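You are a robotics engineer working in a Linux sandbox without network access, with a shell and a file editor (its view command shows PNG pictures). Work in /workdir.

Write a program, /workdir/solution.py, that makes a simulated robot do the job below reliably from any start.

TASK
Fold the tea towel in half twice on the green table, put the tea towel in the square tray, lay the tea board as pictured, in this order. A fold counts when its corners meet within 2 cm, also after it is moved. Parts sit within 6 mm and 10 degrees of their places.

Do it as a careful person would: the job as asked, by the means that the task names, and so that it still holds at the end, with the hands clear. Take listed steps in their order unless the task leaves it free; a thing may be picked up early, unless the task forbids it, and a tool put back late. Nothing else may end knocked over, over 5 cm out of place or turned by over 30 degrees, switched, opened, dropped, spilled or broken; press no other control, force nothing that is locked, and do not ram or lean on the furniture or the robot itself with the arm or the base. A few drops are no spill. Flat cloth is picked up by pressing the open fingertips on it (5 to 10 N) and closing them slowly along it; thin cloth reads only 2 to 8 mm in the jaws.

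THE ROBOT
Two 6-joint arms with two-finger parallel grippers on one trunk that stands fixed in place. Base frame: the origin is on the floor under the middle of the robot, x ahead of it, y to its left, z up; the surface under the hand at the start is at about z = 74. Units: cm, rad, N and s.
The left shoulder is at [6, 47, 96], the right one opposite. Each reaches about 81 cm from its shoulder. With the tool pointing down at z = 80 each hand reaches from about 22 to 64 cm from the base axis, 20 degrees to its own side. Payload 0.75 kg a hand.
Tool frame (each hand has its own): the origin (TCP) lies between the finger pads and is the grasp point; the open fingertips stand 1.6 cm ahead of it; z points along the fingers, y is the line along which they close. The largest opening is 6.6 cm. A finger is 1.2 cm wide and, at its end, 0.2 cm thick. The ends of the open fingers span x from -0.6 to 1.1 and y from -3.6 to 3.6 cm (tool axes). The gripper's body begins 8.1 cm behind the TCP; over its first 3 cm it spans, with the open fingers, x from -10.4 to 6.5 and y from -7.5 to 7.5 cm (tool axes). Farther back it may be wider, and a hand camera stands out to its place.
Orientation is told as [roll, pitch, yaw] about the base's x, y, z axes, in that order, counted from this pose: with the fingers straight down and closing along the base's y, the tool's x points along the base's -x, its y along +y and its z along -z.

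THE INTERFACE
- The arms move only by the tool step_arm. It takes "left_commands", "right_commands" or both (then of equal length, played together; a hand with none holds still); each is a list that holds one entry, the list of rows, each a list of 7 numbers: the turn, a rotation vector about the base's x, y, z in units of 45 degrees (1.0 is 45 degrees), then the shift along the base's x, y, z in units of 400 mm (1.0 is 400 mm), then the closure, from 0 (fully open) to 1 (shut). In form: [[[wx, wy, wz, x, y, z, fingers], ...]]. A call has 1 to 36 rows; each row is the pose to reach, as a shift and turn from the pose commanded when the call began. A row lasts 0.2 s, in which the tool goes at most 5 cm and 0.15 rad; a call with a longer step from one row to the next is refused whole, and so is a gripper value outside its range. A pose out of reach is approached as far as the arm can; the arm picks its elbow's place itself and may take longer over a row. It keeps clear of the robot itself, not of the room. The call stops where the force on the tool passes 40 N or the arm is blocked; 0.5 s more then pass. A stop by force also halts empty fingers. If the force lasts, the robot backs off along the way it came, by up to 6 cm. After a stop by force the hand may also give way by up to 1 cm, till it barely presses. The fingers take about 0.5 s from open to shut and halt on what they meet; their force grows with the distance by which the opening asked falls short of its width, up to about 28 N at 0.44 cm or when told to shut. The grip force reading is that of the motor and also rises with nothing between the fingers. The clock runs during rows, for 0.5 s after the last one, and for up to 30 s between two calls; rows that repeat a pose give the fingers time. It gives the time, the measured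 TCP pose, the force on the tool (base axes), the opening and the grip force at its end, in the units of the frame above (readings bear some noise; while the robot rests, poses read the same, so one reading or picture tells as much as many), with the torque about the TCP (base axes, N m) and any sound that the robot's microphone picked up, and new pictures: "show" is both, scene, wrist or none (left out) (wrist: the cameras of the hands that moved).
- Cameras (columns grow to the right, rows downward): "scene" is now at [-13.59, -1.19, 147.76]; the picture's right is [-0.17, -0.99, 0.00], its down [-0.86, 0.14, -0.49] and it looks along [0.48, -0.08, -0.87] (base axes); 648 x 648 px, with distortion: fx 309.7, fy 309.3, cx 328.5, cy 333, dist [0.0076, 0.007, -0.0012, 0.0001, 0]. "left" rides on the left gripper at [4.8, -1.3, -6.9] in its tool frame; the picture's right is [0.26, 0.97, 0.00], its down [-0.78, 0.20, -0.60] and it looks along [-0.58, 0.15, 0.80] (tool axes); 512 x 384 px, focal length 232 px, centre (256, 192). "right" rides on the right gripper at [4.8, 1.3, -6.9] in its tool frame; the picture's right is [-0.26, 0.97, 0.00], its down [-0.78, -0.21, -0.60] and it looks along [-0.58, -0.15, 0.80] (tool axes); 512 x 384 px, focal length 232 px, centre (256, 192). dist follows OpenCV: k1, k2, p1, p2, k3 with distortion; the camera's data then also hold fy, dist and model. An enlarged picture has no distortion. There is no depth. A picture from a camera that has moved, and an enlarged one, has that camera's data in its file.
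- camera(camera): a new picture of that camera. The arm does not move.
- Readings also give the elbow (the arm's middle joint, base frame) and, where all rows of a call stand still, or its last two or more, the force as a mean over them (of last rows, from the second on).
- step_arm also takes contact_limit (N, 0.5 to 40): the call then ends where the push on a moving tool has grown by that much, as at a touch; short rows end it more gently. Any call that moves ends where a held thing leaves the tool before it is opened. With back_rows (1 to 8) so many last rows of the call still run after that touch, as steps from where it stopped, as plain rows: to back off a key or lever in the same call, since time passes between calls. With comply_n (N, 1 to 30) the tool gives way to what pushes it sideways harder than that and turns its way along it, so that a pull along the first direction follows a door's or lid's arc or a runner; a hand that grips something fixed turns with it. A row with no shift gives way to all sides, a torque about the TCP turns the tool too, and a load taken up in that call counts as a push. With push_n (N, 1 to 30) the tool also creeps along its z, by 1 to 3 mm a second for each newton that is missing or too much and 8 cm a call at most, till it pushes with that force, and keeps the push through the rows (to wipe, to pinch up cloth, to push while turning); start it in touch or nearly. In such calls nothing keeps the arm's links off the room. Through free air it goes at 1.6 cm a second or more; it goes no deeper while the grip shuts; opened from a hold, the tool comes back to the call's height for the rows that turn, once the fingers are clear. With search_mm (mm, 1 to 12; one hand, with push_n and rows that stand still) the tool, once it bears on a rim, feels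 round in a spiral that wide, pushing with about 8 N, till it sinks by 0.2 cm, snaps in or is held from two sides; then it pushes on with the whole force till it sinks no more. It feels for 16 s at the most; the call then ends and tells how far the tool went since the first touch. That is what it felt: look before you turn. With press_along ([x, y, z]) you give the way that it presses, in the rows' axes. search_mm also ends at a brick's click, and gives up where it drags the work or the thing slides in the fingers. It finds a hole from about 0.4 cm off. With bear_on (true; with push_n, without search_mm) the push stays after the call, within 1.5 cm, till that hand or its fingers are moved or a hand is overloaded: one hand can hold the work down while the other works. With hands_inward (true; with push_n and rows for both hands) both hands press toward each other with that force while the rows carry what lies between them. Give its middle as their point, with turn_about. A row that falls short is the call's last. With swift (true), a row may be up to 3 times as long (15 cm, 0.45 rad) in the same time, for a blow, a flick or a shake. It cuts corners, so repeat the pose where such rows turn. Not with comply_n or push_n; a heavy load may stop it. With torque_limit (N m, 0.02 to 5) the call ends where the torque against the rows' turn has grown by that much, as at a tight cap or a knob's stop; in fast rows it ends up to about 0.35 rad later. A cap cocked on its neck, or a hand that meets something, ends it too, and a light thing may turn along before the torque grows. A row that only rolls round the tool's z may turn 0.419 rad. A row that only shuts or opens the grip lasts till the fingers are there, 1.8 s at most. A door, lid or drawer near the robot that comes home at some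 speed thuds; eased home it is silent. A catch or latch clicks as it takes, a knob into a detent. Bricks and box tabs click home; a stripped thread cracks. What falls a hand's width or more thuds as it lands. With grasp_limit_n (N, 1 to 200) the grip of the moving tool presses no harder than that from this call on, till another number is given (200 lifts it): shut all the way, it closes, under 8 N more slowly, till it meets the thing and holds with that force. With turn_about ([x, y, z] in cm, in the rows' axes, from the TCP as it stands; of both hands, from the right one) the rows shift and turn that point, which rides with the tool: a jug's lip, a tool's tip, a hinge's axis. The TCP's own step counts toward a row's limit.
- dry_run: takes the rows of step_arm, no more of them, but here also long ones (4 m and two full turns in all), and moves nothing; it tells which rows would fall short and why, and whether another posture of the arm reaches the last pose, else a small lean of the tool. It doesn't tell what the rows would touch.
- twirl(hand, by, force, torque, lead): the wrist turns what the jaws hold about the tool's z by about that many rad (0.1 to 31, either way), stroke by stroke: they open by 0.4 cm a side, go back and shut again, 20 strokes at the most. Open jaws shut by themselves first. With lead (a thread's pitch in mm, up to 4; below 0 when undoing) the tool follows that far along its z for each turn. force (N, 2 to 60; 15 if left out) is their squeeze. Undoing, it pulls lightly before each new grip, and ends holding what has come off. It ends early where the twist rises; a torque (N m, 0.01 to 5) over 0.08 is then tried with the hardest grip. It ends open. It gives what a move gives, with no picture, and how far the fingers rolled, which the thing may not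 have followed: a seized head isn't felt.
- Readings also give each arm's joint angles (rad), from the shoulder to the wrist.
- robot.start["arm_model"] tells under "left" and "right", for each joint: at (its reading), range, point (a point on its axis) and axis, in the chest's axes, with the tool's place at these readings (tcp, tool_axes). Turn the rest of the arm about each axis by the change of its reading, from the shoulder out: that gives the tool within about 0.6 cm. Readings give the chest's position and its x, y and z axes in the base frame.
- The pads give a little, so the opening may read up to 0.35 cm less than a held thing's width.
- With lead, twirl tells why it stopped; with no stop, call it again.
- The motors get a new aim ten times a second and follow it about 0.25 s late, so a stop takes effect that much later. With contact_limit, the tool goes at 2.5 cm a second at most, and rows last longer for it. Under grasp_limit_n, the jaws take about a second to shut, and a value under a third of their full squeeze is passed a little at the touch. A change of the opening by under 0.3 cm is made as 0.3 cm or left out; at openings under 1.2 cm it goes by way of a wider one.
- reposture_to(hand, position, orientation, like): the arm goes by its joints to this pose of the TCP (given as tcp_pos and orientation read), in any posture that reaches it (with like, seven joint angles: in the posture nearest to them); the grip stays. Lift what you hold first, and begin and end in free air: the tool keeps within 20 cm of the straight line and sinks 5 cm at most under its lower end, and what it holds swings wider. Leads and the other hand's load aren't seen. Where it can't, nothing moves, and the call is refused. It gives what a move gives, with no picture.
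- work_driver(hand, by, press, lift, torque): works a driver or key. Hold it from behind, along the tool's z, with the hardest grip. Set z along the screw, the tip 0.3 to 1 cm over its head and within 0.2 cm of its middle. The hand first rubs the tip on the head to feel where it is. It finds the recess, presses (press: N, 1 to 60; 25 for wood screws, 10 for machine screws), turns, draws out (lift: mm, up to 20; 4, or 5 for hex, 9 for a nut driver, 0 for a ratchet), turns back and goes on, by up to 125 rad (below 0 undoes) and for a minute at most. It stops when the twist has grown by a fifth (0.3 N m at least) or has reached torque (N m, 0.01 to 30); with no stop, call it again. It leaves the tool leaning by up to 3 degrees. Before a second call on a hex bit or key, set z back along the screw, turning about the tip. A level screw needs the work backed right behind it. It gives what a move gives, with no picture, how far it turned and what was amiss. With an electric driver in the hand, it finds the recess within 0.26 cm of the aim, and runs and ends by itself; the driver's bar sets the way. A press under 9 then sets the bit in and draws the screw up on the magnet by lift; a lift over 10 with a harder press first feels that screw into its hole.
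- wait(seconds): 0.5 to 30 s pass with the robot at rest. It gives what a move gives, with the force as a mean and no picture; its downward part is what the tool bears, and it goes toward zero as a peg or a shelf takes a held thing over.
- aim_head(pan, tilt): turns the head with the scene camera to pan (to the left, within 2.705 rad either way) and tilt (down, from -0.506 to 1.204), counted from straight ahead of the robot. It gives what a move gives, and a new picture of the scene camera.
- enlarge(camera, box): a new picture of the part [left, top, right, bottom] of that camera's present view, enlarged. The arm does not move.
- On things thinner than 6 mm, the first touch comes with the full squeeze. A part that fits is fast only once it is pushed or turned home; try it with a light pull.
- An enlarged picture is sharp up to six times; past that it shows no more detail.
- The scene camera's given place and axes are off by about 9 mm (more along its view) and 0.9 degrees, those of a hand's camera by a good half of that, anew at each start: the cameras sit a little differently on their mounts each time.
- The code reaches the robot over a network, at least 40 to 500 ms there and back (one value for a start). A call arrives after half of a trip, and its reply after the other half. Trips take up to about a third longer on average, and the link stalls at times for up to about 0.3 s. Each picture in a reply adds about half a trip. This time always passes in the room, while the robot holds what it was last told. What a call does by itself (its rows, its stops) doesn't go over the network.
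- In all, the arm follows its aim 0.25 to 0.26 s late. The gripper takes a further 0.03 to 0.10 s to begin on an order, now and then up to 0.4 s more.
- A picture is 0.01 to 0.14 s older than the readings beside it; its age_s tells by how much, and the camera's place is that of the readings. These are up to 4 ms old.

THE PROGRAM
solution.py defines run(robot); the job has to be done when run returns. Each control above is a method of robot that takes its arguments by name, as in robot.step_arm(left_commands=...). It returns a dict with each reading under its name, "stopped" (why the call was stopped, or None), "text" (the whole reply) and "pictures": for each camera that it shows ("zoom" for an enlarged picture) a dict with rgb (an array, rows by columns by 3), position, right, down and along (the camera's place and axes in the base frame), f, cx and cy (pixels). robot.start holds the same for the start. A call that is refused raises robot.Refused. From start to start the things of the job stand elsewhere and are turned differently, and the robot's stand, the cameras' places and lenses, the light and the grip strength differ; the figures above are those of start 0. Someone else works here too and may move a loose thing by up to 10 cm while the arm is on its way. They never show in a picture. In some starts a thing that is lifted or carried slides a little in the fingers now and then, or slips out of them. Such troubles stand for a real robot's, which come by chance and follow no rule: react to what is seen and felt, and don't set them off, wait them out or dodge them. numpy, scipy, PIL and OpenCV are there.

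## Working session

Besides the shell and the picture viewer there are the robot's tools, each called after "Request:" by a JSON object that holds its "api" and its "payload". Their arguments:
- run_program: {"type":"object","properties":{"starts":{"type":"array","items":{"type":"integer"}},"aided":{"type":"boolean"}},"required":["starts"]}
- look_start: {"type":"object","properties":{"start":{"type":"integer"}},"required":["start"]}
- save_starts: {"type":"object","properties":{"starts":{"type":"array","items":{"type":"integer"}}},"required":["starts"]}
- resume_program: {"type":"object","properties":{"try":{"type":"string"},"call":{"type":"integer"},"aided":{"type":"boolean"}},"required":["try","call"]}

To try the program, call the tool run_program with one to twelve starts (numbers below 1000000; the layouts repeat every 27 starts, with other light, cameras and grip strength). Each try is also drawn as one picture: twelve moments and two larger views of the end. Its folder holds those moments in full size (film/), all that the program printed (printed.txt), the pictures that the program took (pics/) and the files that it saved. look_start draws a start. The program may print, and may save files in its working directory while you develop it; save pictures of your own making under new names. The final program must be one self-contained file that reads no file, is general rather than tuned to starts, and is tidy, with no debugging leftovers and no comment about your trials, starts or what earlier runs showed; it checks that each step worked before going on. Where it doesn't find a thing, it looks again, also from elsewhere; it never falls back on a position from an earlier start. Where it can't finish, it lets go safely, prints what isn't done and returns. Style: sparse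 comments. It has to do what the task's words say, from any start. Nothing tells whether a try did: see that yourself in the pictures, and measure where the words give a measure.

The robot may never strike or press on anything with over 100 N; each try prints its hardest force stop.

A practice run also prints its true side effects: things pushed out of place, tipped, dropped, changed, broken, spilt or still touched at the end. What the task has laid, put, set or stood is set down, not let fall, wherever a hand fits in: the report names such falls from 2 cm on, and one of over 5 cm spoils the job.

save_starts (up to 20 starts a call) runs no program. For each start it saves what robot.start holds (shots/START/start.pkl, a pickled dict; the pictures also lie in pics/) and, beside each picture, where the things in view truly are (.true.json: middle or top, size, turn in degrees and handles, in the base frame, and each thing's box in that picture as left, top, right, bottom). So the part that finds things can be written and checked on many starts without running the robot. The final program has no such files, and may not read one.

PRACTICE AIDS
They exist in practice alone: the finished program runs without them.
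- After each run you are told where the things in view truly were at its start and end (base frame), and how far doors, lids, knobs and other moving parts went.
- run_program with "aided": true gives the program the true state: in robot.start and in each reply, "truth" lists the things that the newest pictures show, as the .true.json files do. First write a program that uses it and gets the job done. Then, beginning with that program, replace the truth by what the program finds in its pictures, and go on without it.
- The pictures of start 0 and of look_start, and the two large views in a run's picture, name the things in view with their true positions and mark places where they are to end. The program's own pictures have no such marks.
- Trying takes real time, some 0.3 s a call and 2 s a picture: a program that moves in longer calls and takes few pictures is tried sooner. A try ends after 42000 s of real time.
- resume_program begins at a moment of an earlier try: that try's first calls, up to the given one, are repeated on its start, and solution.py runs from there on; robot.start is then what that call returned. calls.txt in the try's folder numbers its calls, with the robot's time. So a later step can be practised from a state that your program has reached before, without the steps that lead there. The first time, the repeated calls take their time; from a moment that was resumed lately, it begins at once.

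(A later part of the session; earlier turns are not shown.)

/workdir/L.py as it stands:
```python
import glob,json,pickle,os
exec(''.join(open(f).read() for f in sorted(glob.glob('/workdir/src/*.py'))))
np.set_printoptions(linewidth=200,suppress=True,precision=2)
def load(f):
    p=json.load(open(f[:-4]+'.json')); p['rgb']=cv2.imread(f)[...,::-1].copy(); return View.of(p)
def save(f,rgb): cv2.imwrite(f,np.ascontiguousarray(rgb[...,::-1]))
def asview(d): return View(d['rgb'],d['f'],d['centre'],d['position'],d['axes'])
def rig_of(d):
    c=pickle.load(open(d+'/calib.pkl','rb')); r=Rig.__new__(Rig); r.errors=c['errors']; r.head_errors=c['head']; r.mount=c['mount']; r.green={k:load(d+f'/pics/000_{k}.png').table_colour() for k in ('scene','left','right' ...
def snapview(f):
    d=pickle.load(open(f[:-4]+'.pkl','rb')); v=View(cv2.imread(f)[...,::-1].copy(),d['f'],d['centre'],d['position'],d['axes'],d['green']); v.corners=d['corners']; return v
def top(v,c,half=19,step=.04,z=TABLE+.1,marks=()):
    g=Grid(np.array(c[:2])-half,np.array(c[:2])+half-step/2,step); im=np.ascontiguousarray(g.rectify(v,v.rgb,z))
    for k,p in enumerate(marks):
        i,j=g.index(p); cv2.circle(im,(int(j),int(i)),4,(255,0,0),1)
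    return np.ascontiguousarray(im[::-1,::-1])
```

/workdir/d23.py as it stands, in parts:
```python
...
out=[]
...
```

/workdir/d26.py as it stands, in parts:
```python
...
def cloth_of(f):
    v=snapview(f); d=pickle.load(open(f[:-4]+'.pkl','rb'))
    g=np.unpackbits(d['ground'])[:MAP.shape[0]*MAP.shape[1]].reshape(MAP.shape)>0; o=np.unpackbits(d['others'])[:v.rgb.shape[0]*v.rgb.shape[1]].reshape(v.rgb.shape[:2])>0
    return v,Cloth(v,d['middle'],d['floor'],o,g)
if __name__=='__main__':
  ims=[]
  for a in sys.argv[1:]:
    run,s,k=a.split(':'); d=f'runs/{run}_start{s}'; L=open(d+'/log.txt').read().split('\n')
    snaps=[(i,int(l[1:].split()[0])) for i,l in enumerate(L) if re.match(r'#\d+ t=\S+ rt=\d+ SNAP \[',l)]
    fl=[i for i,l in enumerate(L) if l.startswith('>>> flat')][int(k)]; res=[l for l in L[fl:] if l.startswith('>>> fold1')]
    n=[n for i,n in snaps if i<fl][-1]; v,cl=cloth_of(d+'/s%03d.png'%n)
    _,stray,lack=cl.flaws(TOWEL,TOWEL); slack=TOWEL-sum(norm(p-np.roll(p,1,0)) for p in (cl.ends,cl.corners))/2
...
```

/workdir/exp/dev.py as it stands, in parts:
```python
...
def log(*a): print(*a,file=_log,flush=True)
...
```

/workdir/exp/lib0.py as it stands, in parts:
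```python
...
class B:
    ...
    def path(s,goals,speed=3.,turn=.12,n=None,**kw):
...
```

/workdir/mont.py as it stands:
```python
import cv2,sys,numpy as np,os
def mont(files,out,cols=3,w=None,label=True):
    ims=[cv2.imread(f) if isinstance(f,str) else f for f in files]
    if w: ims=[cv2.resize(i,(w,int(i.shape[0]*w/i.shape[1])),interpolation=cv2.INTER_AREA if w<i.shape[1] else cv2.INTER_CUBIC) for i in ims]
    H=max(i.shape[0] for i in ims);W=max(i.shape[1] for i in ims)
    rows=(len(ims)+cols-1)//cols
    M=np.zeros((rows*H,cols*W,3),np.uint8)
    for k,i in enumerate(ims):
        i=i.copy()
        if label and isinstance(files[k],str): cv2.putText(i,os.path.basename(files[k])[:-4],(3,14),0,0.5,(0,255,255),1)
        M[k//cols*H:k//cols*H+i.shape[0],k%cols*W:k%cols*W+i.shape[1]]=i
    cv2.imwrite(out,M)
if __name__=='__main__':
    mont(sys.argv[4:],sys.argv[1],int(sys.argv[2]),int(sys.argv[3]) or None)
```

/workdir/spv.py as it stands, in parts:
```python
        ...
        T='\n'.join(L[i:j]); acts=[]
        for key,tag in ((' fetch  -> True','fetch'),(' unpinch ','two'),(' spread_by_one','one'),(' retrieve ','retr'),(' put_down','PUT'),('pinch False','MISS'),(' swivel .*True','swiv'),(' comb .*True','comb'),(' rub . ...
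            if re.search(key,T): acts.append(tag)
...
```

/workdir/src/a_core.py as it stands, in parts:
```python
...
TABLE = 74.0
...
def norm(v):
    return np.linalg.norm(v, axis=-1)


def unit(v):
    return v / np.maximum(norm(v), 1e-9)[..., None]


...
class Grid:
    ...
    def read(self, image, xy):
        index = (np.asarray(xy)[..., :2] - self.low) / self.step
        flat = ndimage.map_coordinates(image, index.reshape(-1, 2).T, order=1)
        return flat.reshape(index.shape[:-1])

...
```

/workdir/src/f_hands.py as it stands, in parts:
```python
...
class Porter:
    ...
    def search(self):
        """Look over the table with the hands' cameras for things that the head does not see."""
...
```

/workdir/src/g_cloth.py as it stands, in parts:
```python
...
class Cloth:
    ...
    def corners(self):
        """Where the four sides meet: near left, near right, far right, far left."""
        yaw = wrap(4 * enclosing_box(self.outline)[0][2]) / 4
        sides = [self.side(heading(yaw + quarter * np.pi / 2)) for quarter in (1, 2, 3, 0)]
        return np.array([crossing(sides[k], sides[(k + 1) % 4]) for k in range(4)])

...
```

View /workdir/pics/a.png

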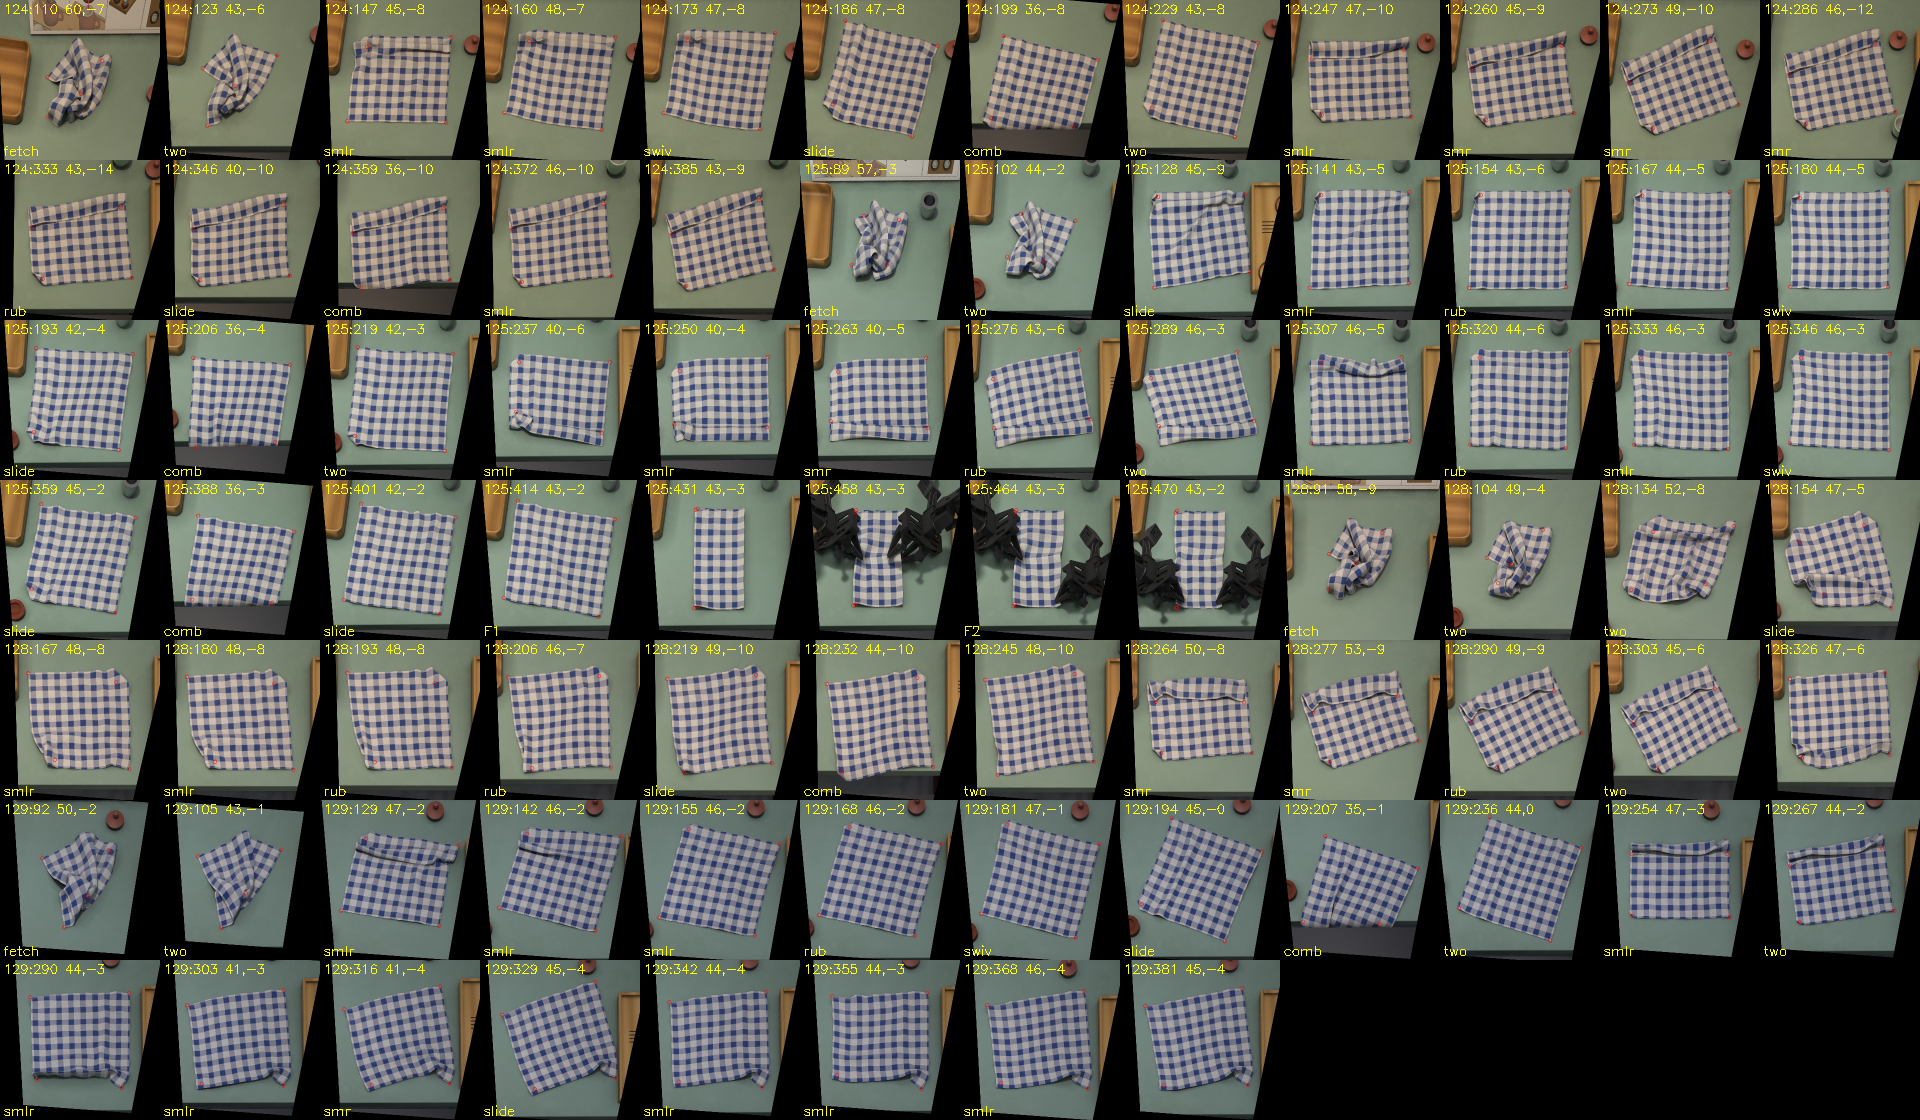

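```bash
cd /workdir; cat > d35.py <<'E'
from L import *
from mont import mont
import sys
from d26 import cloth_of
ims=[]
for a in sys.argv[2:]:
    s,k,ns=a.split(':')
    for n in ns.split(','):
        f=f'runs/{sys.argv[1]}_start{s}/s{int(n):03d}.png'; v,cl=cloth_of(f); v=snapview(f); kk=int(k)
        try: c=cl.corners[kk]; ears=cl.ears
        except Exception: c=cl.middle; ears='?'
        t=v.corners[np.argmin(norm(v.corners[:,:2]-c))]
        im=top(v,c+3*unit(cl.middle-c),6,6/115,marks=v.corners); im=cv2.resize(im,(230,230)); cv2.putText(im,f'{s}:{n} {ears} d{norm(t[:2]-c):.1f} z{t[2]-TABLE:.2f}',(3,13),0,.45,(255,255,0),1); ims.append(im[...,::-1].copy())
mont(ims,'pics/a.png',8)
E
python d35.py 089 124:3:160,173 124:0:186,199,229,247,260,333 125:3:141,154,167,180 125:0:193,206,219,237 129:3:155,168,181 129:0:194,207,236,254 129:1:254 125:3:307,320,333,346 125:0:359,388,401,414 128:2:167,206,219,245 128:0:193,206,219,245
```

```text
(no output)
```

View /workdir/pics/a.png

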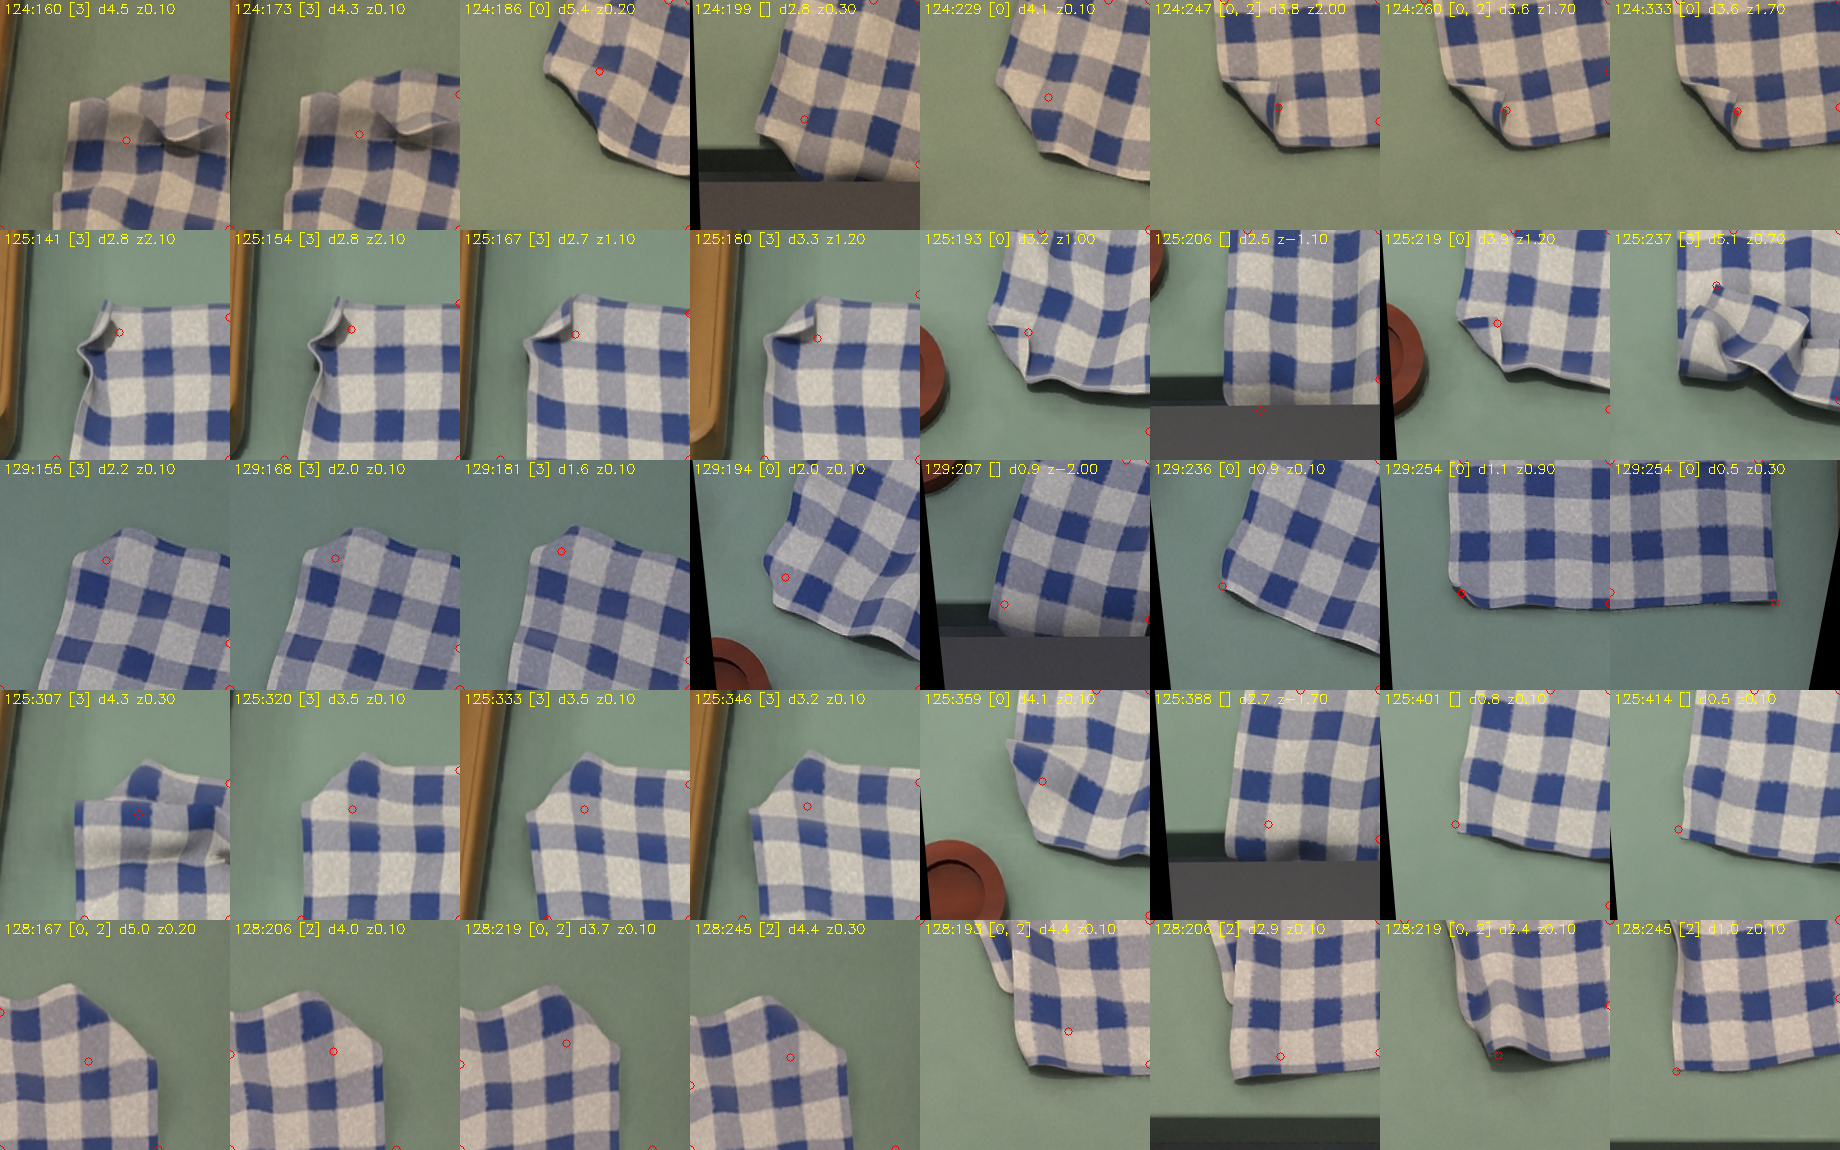

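```bash
cd /workdir && cat > d36.py <<'E'
from L import *
import re,glob,os,sys
from d26 import cloth_of
from multiprocessing import Pool
def one(d):
    L=open(d+'/log.txt').read().split('\n'); out=[]
    snaps=[(i,int(l[1:].split()[0])) for i,l in enumerate(L) if re.match(r'#\d+ t=\S+ rt=\d+ SNAP \[',l)]
    def info(n):
        f=d+'/s%03d.png'%n; v,cl=cloth_of(f); t=snapview(f).corners; r=[]
        for k in cl.ears:
            c=cl.corners[k]; p=t[np.argmin(norm(t[:,:2]-c))]; lack=cdist([c],cl.outline)[0]
            tp=[(round(float(b),1),round(float(m),2)) for i,b,m in cl.tips if lack[i]<2.0]
            r.append(f'{k}:d{norm(p[:2]-c):.1f} z{p[2]-TABLE:.1f} l{lack.min():.1f} {tp}')
        return r
    for (i,n),(j,m) in zip(snaps,snaps[1:]):
        T='\n'.join(L[i:j]); a=re.search(r' rub (\d) -> True',T); b=re.search(' comb .*True',T)
        try:
            if a: out.append(f'{d[5:]}:{n} rub {a[1]} {info(n)} -> {info(m)}')
            if b: out.append(f'{d[5:]}:{n} comb -> {info(m)}')
        except Exception as e: out.append(f'{d} {n} {e!r}')
    return out
if __name__=='__main__':
    with Pool(2) as p:
        for o in p.imap(one,[d for d in sorted(glob.glob('runs/08[0389]_start*')) if os.path.exists(d+'/log.txt')]):
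            for l in o: print(l.replace("'",''))
E
time python d36.py
```

```text
080_start104:201 comb -> [1:d1.3 z1.6 l0.9 [(0.9, 0.59)], 3:d4.6 z0.2 l2.7 []]
083_start55:473 comb -> [1:d5.7 z0.1 l3.1 []]
083_start55:718 comb -> [3:d6.2 z0.3 l3.1 []]
083_start61:565 comb -> [0:d3.4 z0.1 l2.0 []]
083_start70:245 comb -> [1:d5.8 z0.2 l3.3 []]
083_start70:360 comb -> [1:d3.3 z2.3 l2.3 []]
083_start70:601 comb -> []
083_start74:436 comb -> []
083_start76:542 comb -> [1:d2.9 z1.4 l1.9 []]
083_start78:248 comb -> []
089_start122:177 comb -> []
089_start124:199 comb -> [0:d4.1 z0.1 l2.3 []]
089_start124:359 comb -> [0:d2.9 z1.3 l2.0 []]
089_start125:206 comb -> [0:d3.9 z1.2 l2.3 []]
089_start125:388 comb -> []
089_start128:232 comb -> [2:d4.4 z0.3 l2.5 []]
089_start129:207 comb -> [0:d0.9 z0.1 l0.9 [(1.0, 0.9)]]
089_start130:158 comb -> []
real	0m2.724s
user	0m4.410s
sys	0m0.557s
```

```bash
cd /workdir && sed -i "s/r' rub (\\\\d) -> True'/r' rub +(\\\\d) -> True'/" d36.py && sed -i "s/if b: out.append(f'{d\[5:\]}:{n} comb -> {info(m)}')/if b: out.append(f'{d[5:]}:{n} comb {info(prev)} -> {info(m)}')/; s/T='\\\\n'.join(L\[i:j\]); a=/prev=max([x for _,x in snaps if x<n],default=n); T='\\\\n'.join(L[i:j]); a=/" d36.py && python d36.py
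```

```text
080_start104:201 comb [3:d4.5 z0.3 l2.6 []] -> [1:d1.3 z1.6 l0.9 [(0.9, 0.59)], 3:d4.6 z0.2 l2.7 []]
080_start98:277 rub 3 [3:d2.2 z1.3 l1.2 [(0.9, 0.6)]] -> []
083_start55:434 rub 1 [1:d5.2 z0.1 l2.9 []] -> [1:d5.0 z0.1 l2.2 []]
083_start55:473 comb [1:d5.2 z0.1 l2.4 []] -> [1:d5.7 z0.1 l3.1 []]
083_start55:557 rub 1 [1:d0.7 z1.2 l0.9 [(1.3, 0.87)], 2:d4.2 z0.7 l1.8 [(1.6, 0.36)], 3:d5.6 z0.5 l1.0 [(1.4, 0.6)]] -> [2:d4.2 z0.7 l1.2 [(1.6, 0.36)], 3:d6.0 z0.6 l1.5 [(1.3, 0.52)]]
083_start55:583 rub 2 [2:d4.4 z0.7 l1.7 [(1.6, 0.33)], 3:d5.8 z0.7 l1.5 [(1.4, 0.61)]] -> [2:d4.2 z0.8 l1.3 [(1.3, 0.59)]]
083_start55:718 comb [] -> [3:d6.2 z0.3 l3.1 []]
083_start61:500 rub 0 [0:d3.9 z0.1 l2.2 []] -> [0:d2.9 z0.1 l0.9 []]
083_start61:565 comb [0:d3.2 z0.1 l2.0 []] -> [0:d3.4 z0.1 l2.0 []]
083_start70:180 rub 2 [2:d6.0 z0.4 l2.7 []] -> [2:d5.2 z0.2 l1.9 []]
083_start70:245 comb [1:d6.2 z0.2 l3.2 []] -> [1:d5.8 z0.2 l3.3 []]
083_start70:321 rub 1 [1:d4.7 z2.3 l3.4 []] -> []
083_start70:360 comb [1:d1.3 z1.8 l1.1 [(0.8, 0.58)]] -> [1:d3.3 z2.3 l2.3 []]
083_start70:549 rub 0 [0:d2.9 z0.1 l2.0 [], 1:d1.2 z0.1 l1.3 [(1.1, 0.78)]] -> [1:d1.0 z0.1 l1.1 [(1.2, 0.82)], 2:d1.8 z2.3 l1.0 [(1.9, 0.78)]]
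083_start70:601 comb [0:d2.3 z0.1 l0.9 [(1.4, 0.86)]] -> []
083_start73:165 rub 1 [1:d1.0 z1.3 l1.5 [(1.0, 0.86)]] -> []
083_start73:528 rub 0 [0:d1.2 z0.1 l1.4 [(1.2, 0.81)], 3:d4.1 z0.1 l2.3 []] -> [3:d3.4 z0.1 l1.6 []]
083_start73:541 rub 3 [3:d3.4 z0.1 l1.6 []] -> [3:d2.8 z0.1 l1.3 []]
083_start74:397 rub 0 [0:d1.3 z1.0 l1.3 [(0.8, 0.64)]] -> []
083_start74:436 comb [0:d1.3 z0.9 l0.9 [(0.8, 0.66), (0.8, 0.43)]] -> []
083_start76:477 rub 2 [2:d2.4 z1.7 l1.0 [(1.5, 0.6)]] -> []
083_start76:542 comb [1:d3.2 z1.4 l2.1 []] -> [1:d2.9 z1.4 l1.9 []]
083_start76:651 rub 1 [1:d3.1 z0.1 l1.8 [(1.0, 0.84)], 3:d4.1 z0.4 l3.1 []] -> [3:d4.7 z0.3 l3.7 []]
083_start78:248 comb [] -> []
083_start78:462 rub 3 [3:d2.5 z0.1 l1.3 []] -> [0:d0.8 z1.3 l1.5 [(1.1, 0.73)], 1:d0.8 z1.0 l1.1 [(1.3, 0.87)], 3:d2.1 z0.1 l1.1 []]
083_start78:475 rub 0 [0:d0.8 z1.3 l1.5 [(1.1, 0.73)], 1:d0.8 z1.0 l1.1 [(1.3, 0.87)], 3:d2.1 z0.1 l1.1 []] -> []
088_start119:332 rub 1 [1:d3.1 z0.9 l1.6 [(1.3, 0.42)], 2:d0.7 z0.1 l0.9 [(1.1, 0.76)]] -> []
089_start121:156 rub 1 [1:d0.8 z1.4 l1.2 [(1.0, 0.77)]] -> []
089_start122:138 rub 1 [1:d0.7 z1.8 l1.5 [(1.0, 0.85)]] -> []
089_start122:177 comb [1:d0.6 z0.9 l1.0 [(1.2, 0.84)]] -> []
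089_start124:199 comb [0:d5.4 z0.2 l3.5 []] -> [0:d4.1 z0.1 l2.3 []]
089_start124:333 rub 0 [0:d3.6 z1.7 l2.5 []] -> [0:d3.4 z1.2 l2.3 []]
089_start124:359 comb [0:d3.4 z1.2 l2.3 []] -> [0:d2.9 z1.3 l2.0 []]
089_start125:154 rub 3 [3:d2.8 z2.1 l1.4 [(1.3, 0.78)]] -> [3:d2.7 z1.1 l1.0 []]
089_start125:206 comb [0:d3.2 z1.0 l1.5 [(0.9, 0.58)]] -> [0:d3.9 z1.2 l2.3 []]
089_start125:276 rub 3 [3:d4.0 z0.1 l2.2 []] -> []
089_start125:320 rub 3 [3:d3.5 z0.1 l1.6 []] -> [3:d3.5 z0.1 l1.5 []]
089_start125:388 comb [0:d4.1 z0.1 l2.4 []] -> []
089_start128:193 rub 0 [0:d4.4 z0.1 l1.7 [(1.1, 0.89)], 2:d5.4 z0.3 l2.5 []] -> [2:d4.0 z0.1 l2.2 []]
089_start128:206 rub 2 [2:d4.0 z0.1 l2.2 []] -> [0:d2.4 z0.1 l2.1 [], 2:d3.7 z0.1 l1.7 []]
089_start128:232 comb [0:d2.4 z0.1 l2.1 [], 2:d3.7 z0.1 l1.7 []] -> [2:d4.4 z0.3 l2.5 []]
089_start128:290 rub 0 [0:d3.5 z1.4 l2.5 []] -> []
089_start129:168 rub 3 [3:d2.0 z0.1 l1.2 [(0.8, 0.64)]] -> [3:d1.6 z0.1 l1.0 [(0.9, 0.73), (0.8, 0.53)]]
089_start129:207 comb [0:d2.0 z0.1 l1.1 [(0.8, 0.66)]] -> [0:d0.9 z0.1 l0.9 [(1.0, 0.9)]]
089_start130:158 comb [0:d1.7 z0.1 l1.7 [(1.5, 0.51)]] -> []
```

```bash
cd /workdir && wc -l src/*.py && sed -n 1,335p src/h_folder.py
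```

```text
   462 src/a_core.py
   195 src/b_board.py
   175 src/c_things.py
   188 src/d_scene.py
   169 src/e_porter.py
   383 src/f_hands.py
   208 src/g_cloth.py
   960 src/h_folder.py
    41 src/i_main.py
  2781 total


# ---------------------------------------------------------------- handling the towel

PAD = np.array([0.5, 0.0, TIP])
SIDE = {"left": 1, "right": -1}
AHEAD = np.array([1.0, 0.0])
PRESSING = {"press_along": [0, 0, -1]}
PITCHES = np.radians([0, 12, 22, 30, 36, 42, 48, 54, -12, -22, -30])
DRIFT = 0.6
INSET = 3.6
RIDGE_INSET, FLAP, TRAY_FLAP, TRAY_RUN = 1.9, 2.8, 3.3, 1.4
OUTSIDE, DEPTH, TRAY_DEPTH = -1.5, 2.0, 2.2
FIRST_DEPTHS = {"left": 1.4, "right": DEPTH}
HIDDEN = {"left": 0.6, "right": 0.0}
SHRINK = 0.6
SCOOP_ROLL, SCOOP_JAWS = 1.45, 3.8
SCOOP_PITCHES = {0.75: 0.0, 0.7: 0.1, 0.65: 0.2, 0.85: 0.4, 0.6: 0.8, 0.55: 1.6, 0.5: 3.0}
# The steps of turning an end over, as (part of the way, height, pitch, roll), and changes to them with their costs.
TURN = np.array([[0.08, 2.8, 0.78, 1.6], [0.28, 6.5, 1.05, 2.2], [0.48, 9.9, 1.2, 3.1], [0.68, 9.2, 1.2, 3.7],
                 [0.87, 6.0, 1.0, 4.0], [0.96, 3.4, 0.85, 4.15], [1.0, 1.6, 0.78, 4.2]])
DODGES = sorted((1.5 * rise + 4 * abs(pitch) - 4 * roll, (0, rise, pitch, roll))
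                for rise, pitch, roll in product((0, 0.8, 1.6), (0, -0.1, 0.1, -0.2, 0.2, -0.35), (0, -0.3)))
FOUR_LAYERS = 0.325
TWIST = 1.9
PATIENCE = 2400


def touching(point, axes):
    return point - axes @ PAD, axes


def holding(hand, xy, height, yaw, lean=np.zeros(2)):
    """The pose with the fingertips at a point, leant along a vector and as much farther out as the reach needs."""
    point = at(xy, TABLE + height)
    leans = lean + np.arange(0, 1.3, 0.01)[:, None] * heading(bearing(hand, point))
    fingers = at(unit(leans) * np.sin(norm(leans))[:, None], -np.cos(norm(leans)))
    stretch = norm(point - (HAND_LENGTH + TIP) * fingers - SHOULDER[hand])
    lean = leans[np.argmin(np.maximum(stretch - 2 * norm(leans), 56.6))]
    return touching(point, tool(yaw, norm(lean), angle_of(lean)))


def clamping(xy, height, yaw, pitch, roll):
    """The pose with the shut fingertips at a point, pointing along the yaw and rolled about themselves."""
    axes = tool(yaw, pitch, yaw) @ rz(roll)
    return at(xy, TABLE + height) - TIP * axes[:, 2], axes


def hand_gap(step):
    left, right = (position + gripper_points(4.0)[0] @ axes.T for position, axes in step.values())
    return cdist(left, right).min()


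def inward_lean(span):
    """How far two hands have to lean toward each other to pinch a span apart without touching."""
    return np.clip(1.0 - 0.034 * span, 0.25, 0.75)


def blend(first, last, part):
    return first + part * (last - first)


def cheapest(ways):
    """Of ways that begin with their cost, the first that costs least."""
    return min(ways, key=lambda way: way[0])


def folded(middle, length):
    """The corners of the folded towel lying straight ahead: near left, near right, far right, far left."""
    return middle + SQUARE[[1, 2, 3, 0]] * [length, TOWEL / 2]


def lengthwise(corners):
    return unit(corners[2:].mean(0) - corners[:2].mean(0))


def mirrored(point, corners):
    """Where a point near the near end comes to lie when that end is laid on the far one."""
    near_left, near_right, far_right, far_left = corners
    near, far = unit(near_right - near_left), unit(far_right - far_left)
    return far_left + ((point - near_left) @ near) * far - ((point - near_left) @ left_of(near)) * left_of(far)


def turning(hand, grip, start, corners, steps):
    """The poses of a hand that turns the near end over like a page; it comes down farther out, its other side up."""
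    end = mirrored(start, corners) + [-0.8, 0.1 + 0.5 * SIDE[hand]]
    spin = wrap(angle_of(mirrored(start + heading(grip.yaw), corners) - mirrored(start, corners)) - grip.yaw)
    return [clamping(blend(start, end, part), height, grip.yaw + spin * part, pitch, -SIDE[hand] * roll)
            for part, height, pitch, roll in steps]


def headroom(swept):
    """How tall a thing may be at each place of the table while the hands go through some poses."""
    points = np.vstack([position + gripper_points(SCOOP_JAWS)[0] @ axes.T for position, axes in swept])
    lowest = np.full(MAP.shape, 99, np.float32)
    np.minimum.at(lowest, MAP.index(points), points[:, 2] - TABLE - 1.3)
    return cv2.erode(lowest, disc(2.4 / MAP.step))


@dataclass
class Grip:
    """A place to pinch the cloth. The fingers close across the yaw and lean along it."""
    xy: np.ndarray
    yaw: float
    pitch: float = 0.0
    tilt: float = 0.0
    floor: float = TABLE
    roll: float = 0.0

    def pose(self, height=0.0):
        axes = turn(self.tilt * at(heading(self.yaw), 0.0)) @ tool(self.yaw, self.pitch, self.yaw) @ rz(self.roll)
        return touching(at(self.xy, self.floor + height + 0.6 * abs(np.sin(self.pitch))), axes)

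    @property
    def lean(self):
        return self.pitch * heading(self.yaw)

    def moved(self, shift):
        return replace(self, xy=self.xy + shift)

    def inside(self, hand, depth):
        """The place of a finger in the arch that this grip has raised, some way inside the border."""
        return self.xy + (depth - RIDGE_INSET) * heading(self.yaw) - 0.2 * SIDE[hand] * left_of(heading(self.yaw))

    def scooping(self, hand, depth, width):
        """This grip rolled over its far finger, which then lies on the table in line with the arch."""
        rolled = replace(self, roll=-SIDE[hand] * SCOOP_ROLL)
        middle = at(self.inside(hand, depth), TABLE - 0.3) + rolled.pose()[1] @ (PAD - [0, SIDE[hand] * width / 2, TIP])
        return replace(rolled, xy=middle[:2], floor=middle[2])


@dataclass
class Page:
    """A hand's part in the second fold: its grips that gather, enter and clamp, and its steps that turn the end over."""
    gather: Grip
    entry: Grip
    end: Grip
    steps: np.ndarray

    def sweep(self, hand, corners):
        scoops = [grip.scooping(hand, depth, SCOOP_JAWS).pose() for grip, depth in ((self.entry, OUTSIDE), (self.entry, DEPTH), (self.end, DEPTH))]
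        return [self.gather.pose(), *scoops, *turning(hand, self.end, self.end.xy, corners, self.steps)]


def poses(grips, height=0.0):
    return {hand: grip.pose(height) for hand, grip in grips.items()}


def together(left, right, gap=2.8):
    """Join the costed grips of two hands into pairs that keep clear of each other, the best first."""
    pairs = sorted(((a + b, {"left": one, "right": two}) for a, one in left for b, two in right), key=lambda pair: pair[0])
    return (pair for pair in pairs if hand_gap(poses(pair[1])) > gap)


class Folder:
    """Spreads the towel, folds it twice and lays it in the tray."""

    def __init__(self, rig, scene, porter):
        self.rig, self.scene, self.porter = rig, scene, porter
        self.place = scene.folding_place()
        self.map_room(scene.loose)
        self.strip, self.square, swept = self.plan_places()
        elbow_room = np.array([self.place[0] - 7, max(self.place[1], -5), 0])
        bare = within(at(self.place, 0.0), FOLDING_SIZE, MAP.xy) | within(elbow_room, np.array([22, 30]), MAP.xy)
        self.headroom = np.where(bare, 0, headroom(swept))

    def plan_places(self):
        """Where the towel lies best when folded once and twice, and the poses that the hands go through there."""
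        grid = Grid((self.edge + TOWEL / 2 + 0.5, self.place[1] - 8), (self.place[0] + 2, self.place[1] + 11), 1.25)
        costs = np.array([[min(self.plan_turning(folded(xy, TOWEL))[0] + self.crowding(at(xy, 0.0), (TOWEL - 1, TOWEL / 2 - 1)), 30)
                           for xy in row] for row in grid.xy])
        costs += ndimage.gaussian_filter(costs, 1.0, mode="constant", cval=15)
        strip = grid.peak(-costs - 0.3 * norm(grid.xy - self.place + [2.3, 0]))
        squares = strip + TOWEL / 4 * AHEAD + Grid((-12, -6), (1, 7), 3).xy.reshape(-1, 2)
        square = min(squares, key=lambda xy: 0.3 * norm(xy - strip - TOWEL / 4 * AHEAD) + self.crowding(at(xy, 0.0), (TOWEL / 2,) * 2)
                     + sum(min(self.plan_taking(folded(xy + [1, miss], TOWEL / 2))[0], 15) for miss in (-1.5, 1.5)))
        pages, (_, grip, helper) = self.plan_turning(folded(strip, TOWEL))[1], self.plan_taking(folded(square, TOWEL / 2))
        if not (pages and helper):
            raise Trouble("there is no room to fold the towel")
        swept = [pose for hand in HANDS for pose in pages[hand].sweep(hand, folded(strip, TOWEL))]
        return strip, square, swept + [helper.pose(), *(grip.scooping("left", depth, SCOOP_JAWS).pose() for depth in (OUTSIDE, TRAY_DEPTH))]

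    def prepare(self):
        """Look over the table, clear the folding place and see how the towel lies."""
        self.scene.survey()
        spread = self.scene.towel.sum() * MAP.step ** 2 > 0.7 * TOWEL ** 2
        self.porter.clear(np.where(spread & grown(self.scene.towel, 2.5 / MAP.step), 0, self.headroom))
        self.map_room()
        if not self.scene.towel.any():
            raise Trouble("the towel is not in sight")
        outline = MAP.outline(self.scene.towel)
        return self.look(outline, floor=self.scene.floor(outline.mean(0)))

    def map_room(self, without=()):
        heights = self.scene.heights(without, towel=0)
        self.room = Room(heights)
        self.free = MAP.distance_to((heights > TABLE) | ~self.scene.ground)
        self.edge = self.scene.front_edge(self.place[1])

    def crowding(self, place, size):
        """What it costs to let the towel cover a rectangle that comes near other things or the table's edge."""
        return 8 * max(0, 1.5 - self.free[within(place, np.array(size), MAP.xy)].min()) ** 2

    def time_used(self):
        return self.rig.reading["time_s"] / PATIENCE

    def look(self, points, margin=3.0, floor=TABLE):
        view = self.rig.look("scene", at(points, floor), margin)
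        middle = (np.min(points, 0) + np.max(points, 0)) / 2
        return Cloth(view, middle, floor, grown(self.scene.pixels_of_things(view), 3), self.scene.ground)

    def effort(self, steps, opening=4.0, apart=2.4, twist=1.0):
        """What a series of poses of one or both hands costs; infinite if one is blocked or out of reach."""
        worst = max(strain(hand, *pose, twist) for step in steps for hand, pose in step.items())
        if worst > 1:
            return np.inf
        spare = min(self.room.spare(*pose, opening) for step in steps for pose in step.values())
        gap = min(hand_gap(step) for step in steps) if len(steps[0]) == 2 else np.inf
        if spare < 0.1 or gap < apart:
            return np.inf
        return 1.5 * worst ** 2 + 3 * max(0, 1 - spare) + 0.5 * max(0, 4 - gap)

    def grips_at(self, hand, xy, yaw, turns=(0.0,), pitches=PITCHES, tilt=0.0, floor=TABLE):
        """The ways to pinch at a point with their costs, the best first."""
        grips = [(Grip(xy, yaw + turned, pitch, tilt, floor), 1.5 * abs(turned) + abs(pitch)) for turned in turns for pitch in pitches]
        ways = [(cost + self.effort([{hand: grip.pose()}]), grip) for grip, cost in grips]
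        return sorted((way for way in ways if way[0] < np.inf), key=lambda way: way[0])

    def follow(self, steps, **options):
        """Go through poses; tells whether that went undisturbed."""
        return not self.rig.move({hand: [(*step[hand], None) for step in steps] for hand in steps[0]}, **options)

    def lift(self, steps):
        """Go through poses after a pinch. The first one takes the pressure off, so that the others are met."""
        return self.follow(steps[:1], speed=1.5) and self.follow(steps[1:], speed=2.5, spin=0.09)

    def tips(self, hand):
        position, axes = self.rig.pose(hand)
        return position + axes @ PAD

    def holds(self, hand):
        return self.rig.closure[hand] == 1 and 0.08 < self.rig.opening(hand) < 2.0

    def hover(self, grips, width):
        near = all(norm(self.rig.position(hand) - grip.pose()[0]) < 8 for hand, grip in grips.items())
        self.rig.move({hand: [(*grip.pose(height), width) for height in (15, 4)[near:]] for hand, grip in grips.items()})

    def press(self, grips, push):
        """Bring the fingertips down on the cloth; tells whether nothing was in the way."""
        aims = {hand: replace(grip, xy=grip.xy - DRIFT * heading(bearing(hand, grip.xy))) for hand, grip in grips.items()}
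        if not all(self.follow([poses(aims, height)], rows=2) for height in (2, 0.7)):
            return False
        self.rig.move({hand: [(None, None, None)] for hand in grips}, rows=5, push_n=push, **PRESSING)
        return all(self.tips(hand)[2] < grip.floor + 2.6 for hand, grip in grips.items())

    def press_true(self, grips, push):
        """Press on the cloth, again with a better aim if the fingertips came down beside their places."""
        rig, aims = self.rig, dict(grips)
        for left in (2, 1, 0):
            if not self.press(aims, push):
                return False
            misses = {hand: self.tips(hand)[:2] - grips[hand].xy for hand in aims}
            aims = {hand: replace(aim, xy=aim.xy - 0.8 * misses[hand]) for hand, aim in aims.items()
                    if np.hypot(misses[hand] @ left_of(heading(aim.yaw)), 0.5 * misses[hand] @ heading(aim.yaw)) > 0.22}
            if not aims or not left:
                return True
            self.follow([{hand: (rig.position(hand) + 3 * UP, rig.axes(hand)) for hand in aims}], rows=2)

    def gather(self, grips, narrow):
        """Press the open fingertips on the cloth and close them part way; gives the grips on the arch that this raises."""
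        rig = self.rig
        self.hover(grips, JAW)
        if not self.press_true(grips, 6.0):
            return None
        before = {hand: self.tips(hand)[:2] for hand in grips}
        rig.move({hand: [(None, None, narrow)] for hand in grips}, rows=5, push_n=6.0, grasp_limit_n=200, **PRESSING)
        return {hand: replace(grip, xy=grip.xy + self.tips(hand)[:2] - before[hand]) for hand, grip in grips.items()}

    def pinch(self, grips, width, least=0.08, attempts=3):
        """Press the open fingertips on the cloth and close them, till they hold at least some thickness."""
        rig = self.rig
        self.hover(grips, width)
        empty = grips
        for attempt in range(attempts):
            if not self.press(empty, 6.0 + attempt):
                return False
            for _ in range(3):
                if not rig.move({hand: [(None, None, 0.0)] for hand in empty}, rows=int(2 + 1.2 * width), push_n=6.0 + attempt, grasp_limit_n=200, **PRESSING):
                    break
            empty = {hand: grip for hand, grip in empty.items() if not self.holds(hand) or rig.opening(hand) < least}
            if not empty:
                break
            rig.move({hand: [(rig.position(hand) + 3 * UP, None, None), (None, None, width + 0.4 * (attempt + 1))]
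                      for hand in empty}, rows=2)
        return not empty

    def release(self, hands, width=3.0, sweep=np.zeros(2)):
        """Open the fingers, moving by sweep meanwhile, and take the hands away."""
        rig = self.rig
        dips = {hand: width / 2 * abs(rig.axes(hand)[2, 1]) for hand in hands}
        rig.move({hand: [(rig.position(hand) + at(sweep, dips[hand]), None, width)] for hand in hands}, rows=4)
        self.leave(hands)

    def unpinch(self, sweep):
        """Open the fingers while they press on the cloth and sweep on, which irons out what they held."""
        rig = self.rig
        ends = {hand: rig.position(hand) + at(sweep, 0.0) for hand in HANDS}
        low = [hand for hand in HANDS if self.tips(hand)[2] < TABLE + 2
               and self.room.spare(ends[hand] - (self.tips(hand)[2] - TABLE - 0.5) * UP, rig.axes(hand), 4.0) > 0.3]
        if len(low) < 2:
            rig.move({hand: [(None, None, 3.0)] for hand in HANDS if hand not in low}, rows=4)
        if low:
            rig.move({hand: [(None, None, None)] for hand in low}, rows=4, push_n=3.0, **PRESSING)
            rig.move({hand: [(ends[hand] + (rig.position(hand) - ends[hand]) * UP, None, 4.0)] for hand in low},
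                     rows=6, push_n=3.0, **PRESSING)
        self.leave(HANDS)

    def leave(self, hands):
        rig = self.rig
        rig.move({hand: [(rig.position(hand) + 3 * UP - 3 * rig.axes(hand)[:, 2], None, None)] for hand in hands}, rows=2)
        rig.park()

    def put_down(self):
        """Lay down whatever the hands still hold, on the folding place."""
        rig = self.rig
        hands = [hand for hand in HANDS if self.holds(hand)]
        if len(hands) == 1 and self.tips(hands[0])[2] > TABLE + 8:
            rig.park([other(hands[0])])
            return self.trail(hands[0])
        if hands:
            rig.move({hand: [(rig.position(hand) - max(self.tips(hand)[2] - TABLE - 2, 0) * UP, None, None)]
                      for hand in hands}, speed=2.5)
        return self.release(HANDS)

    # ------------------------------------------------------------ spreading
```

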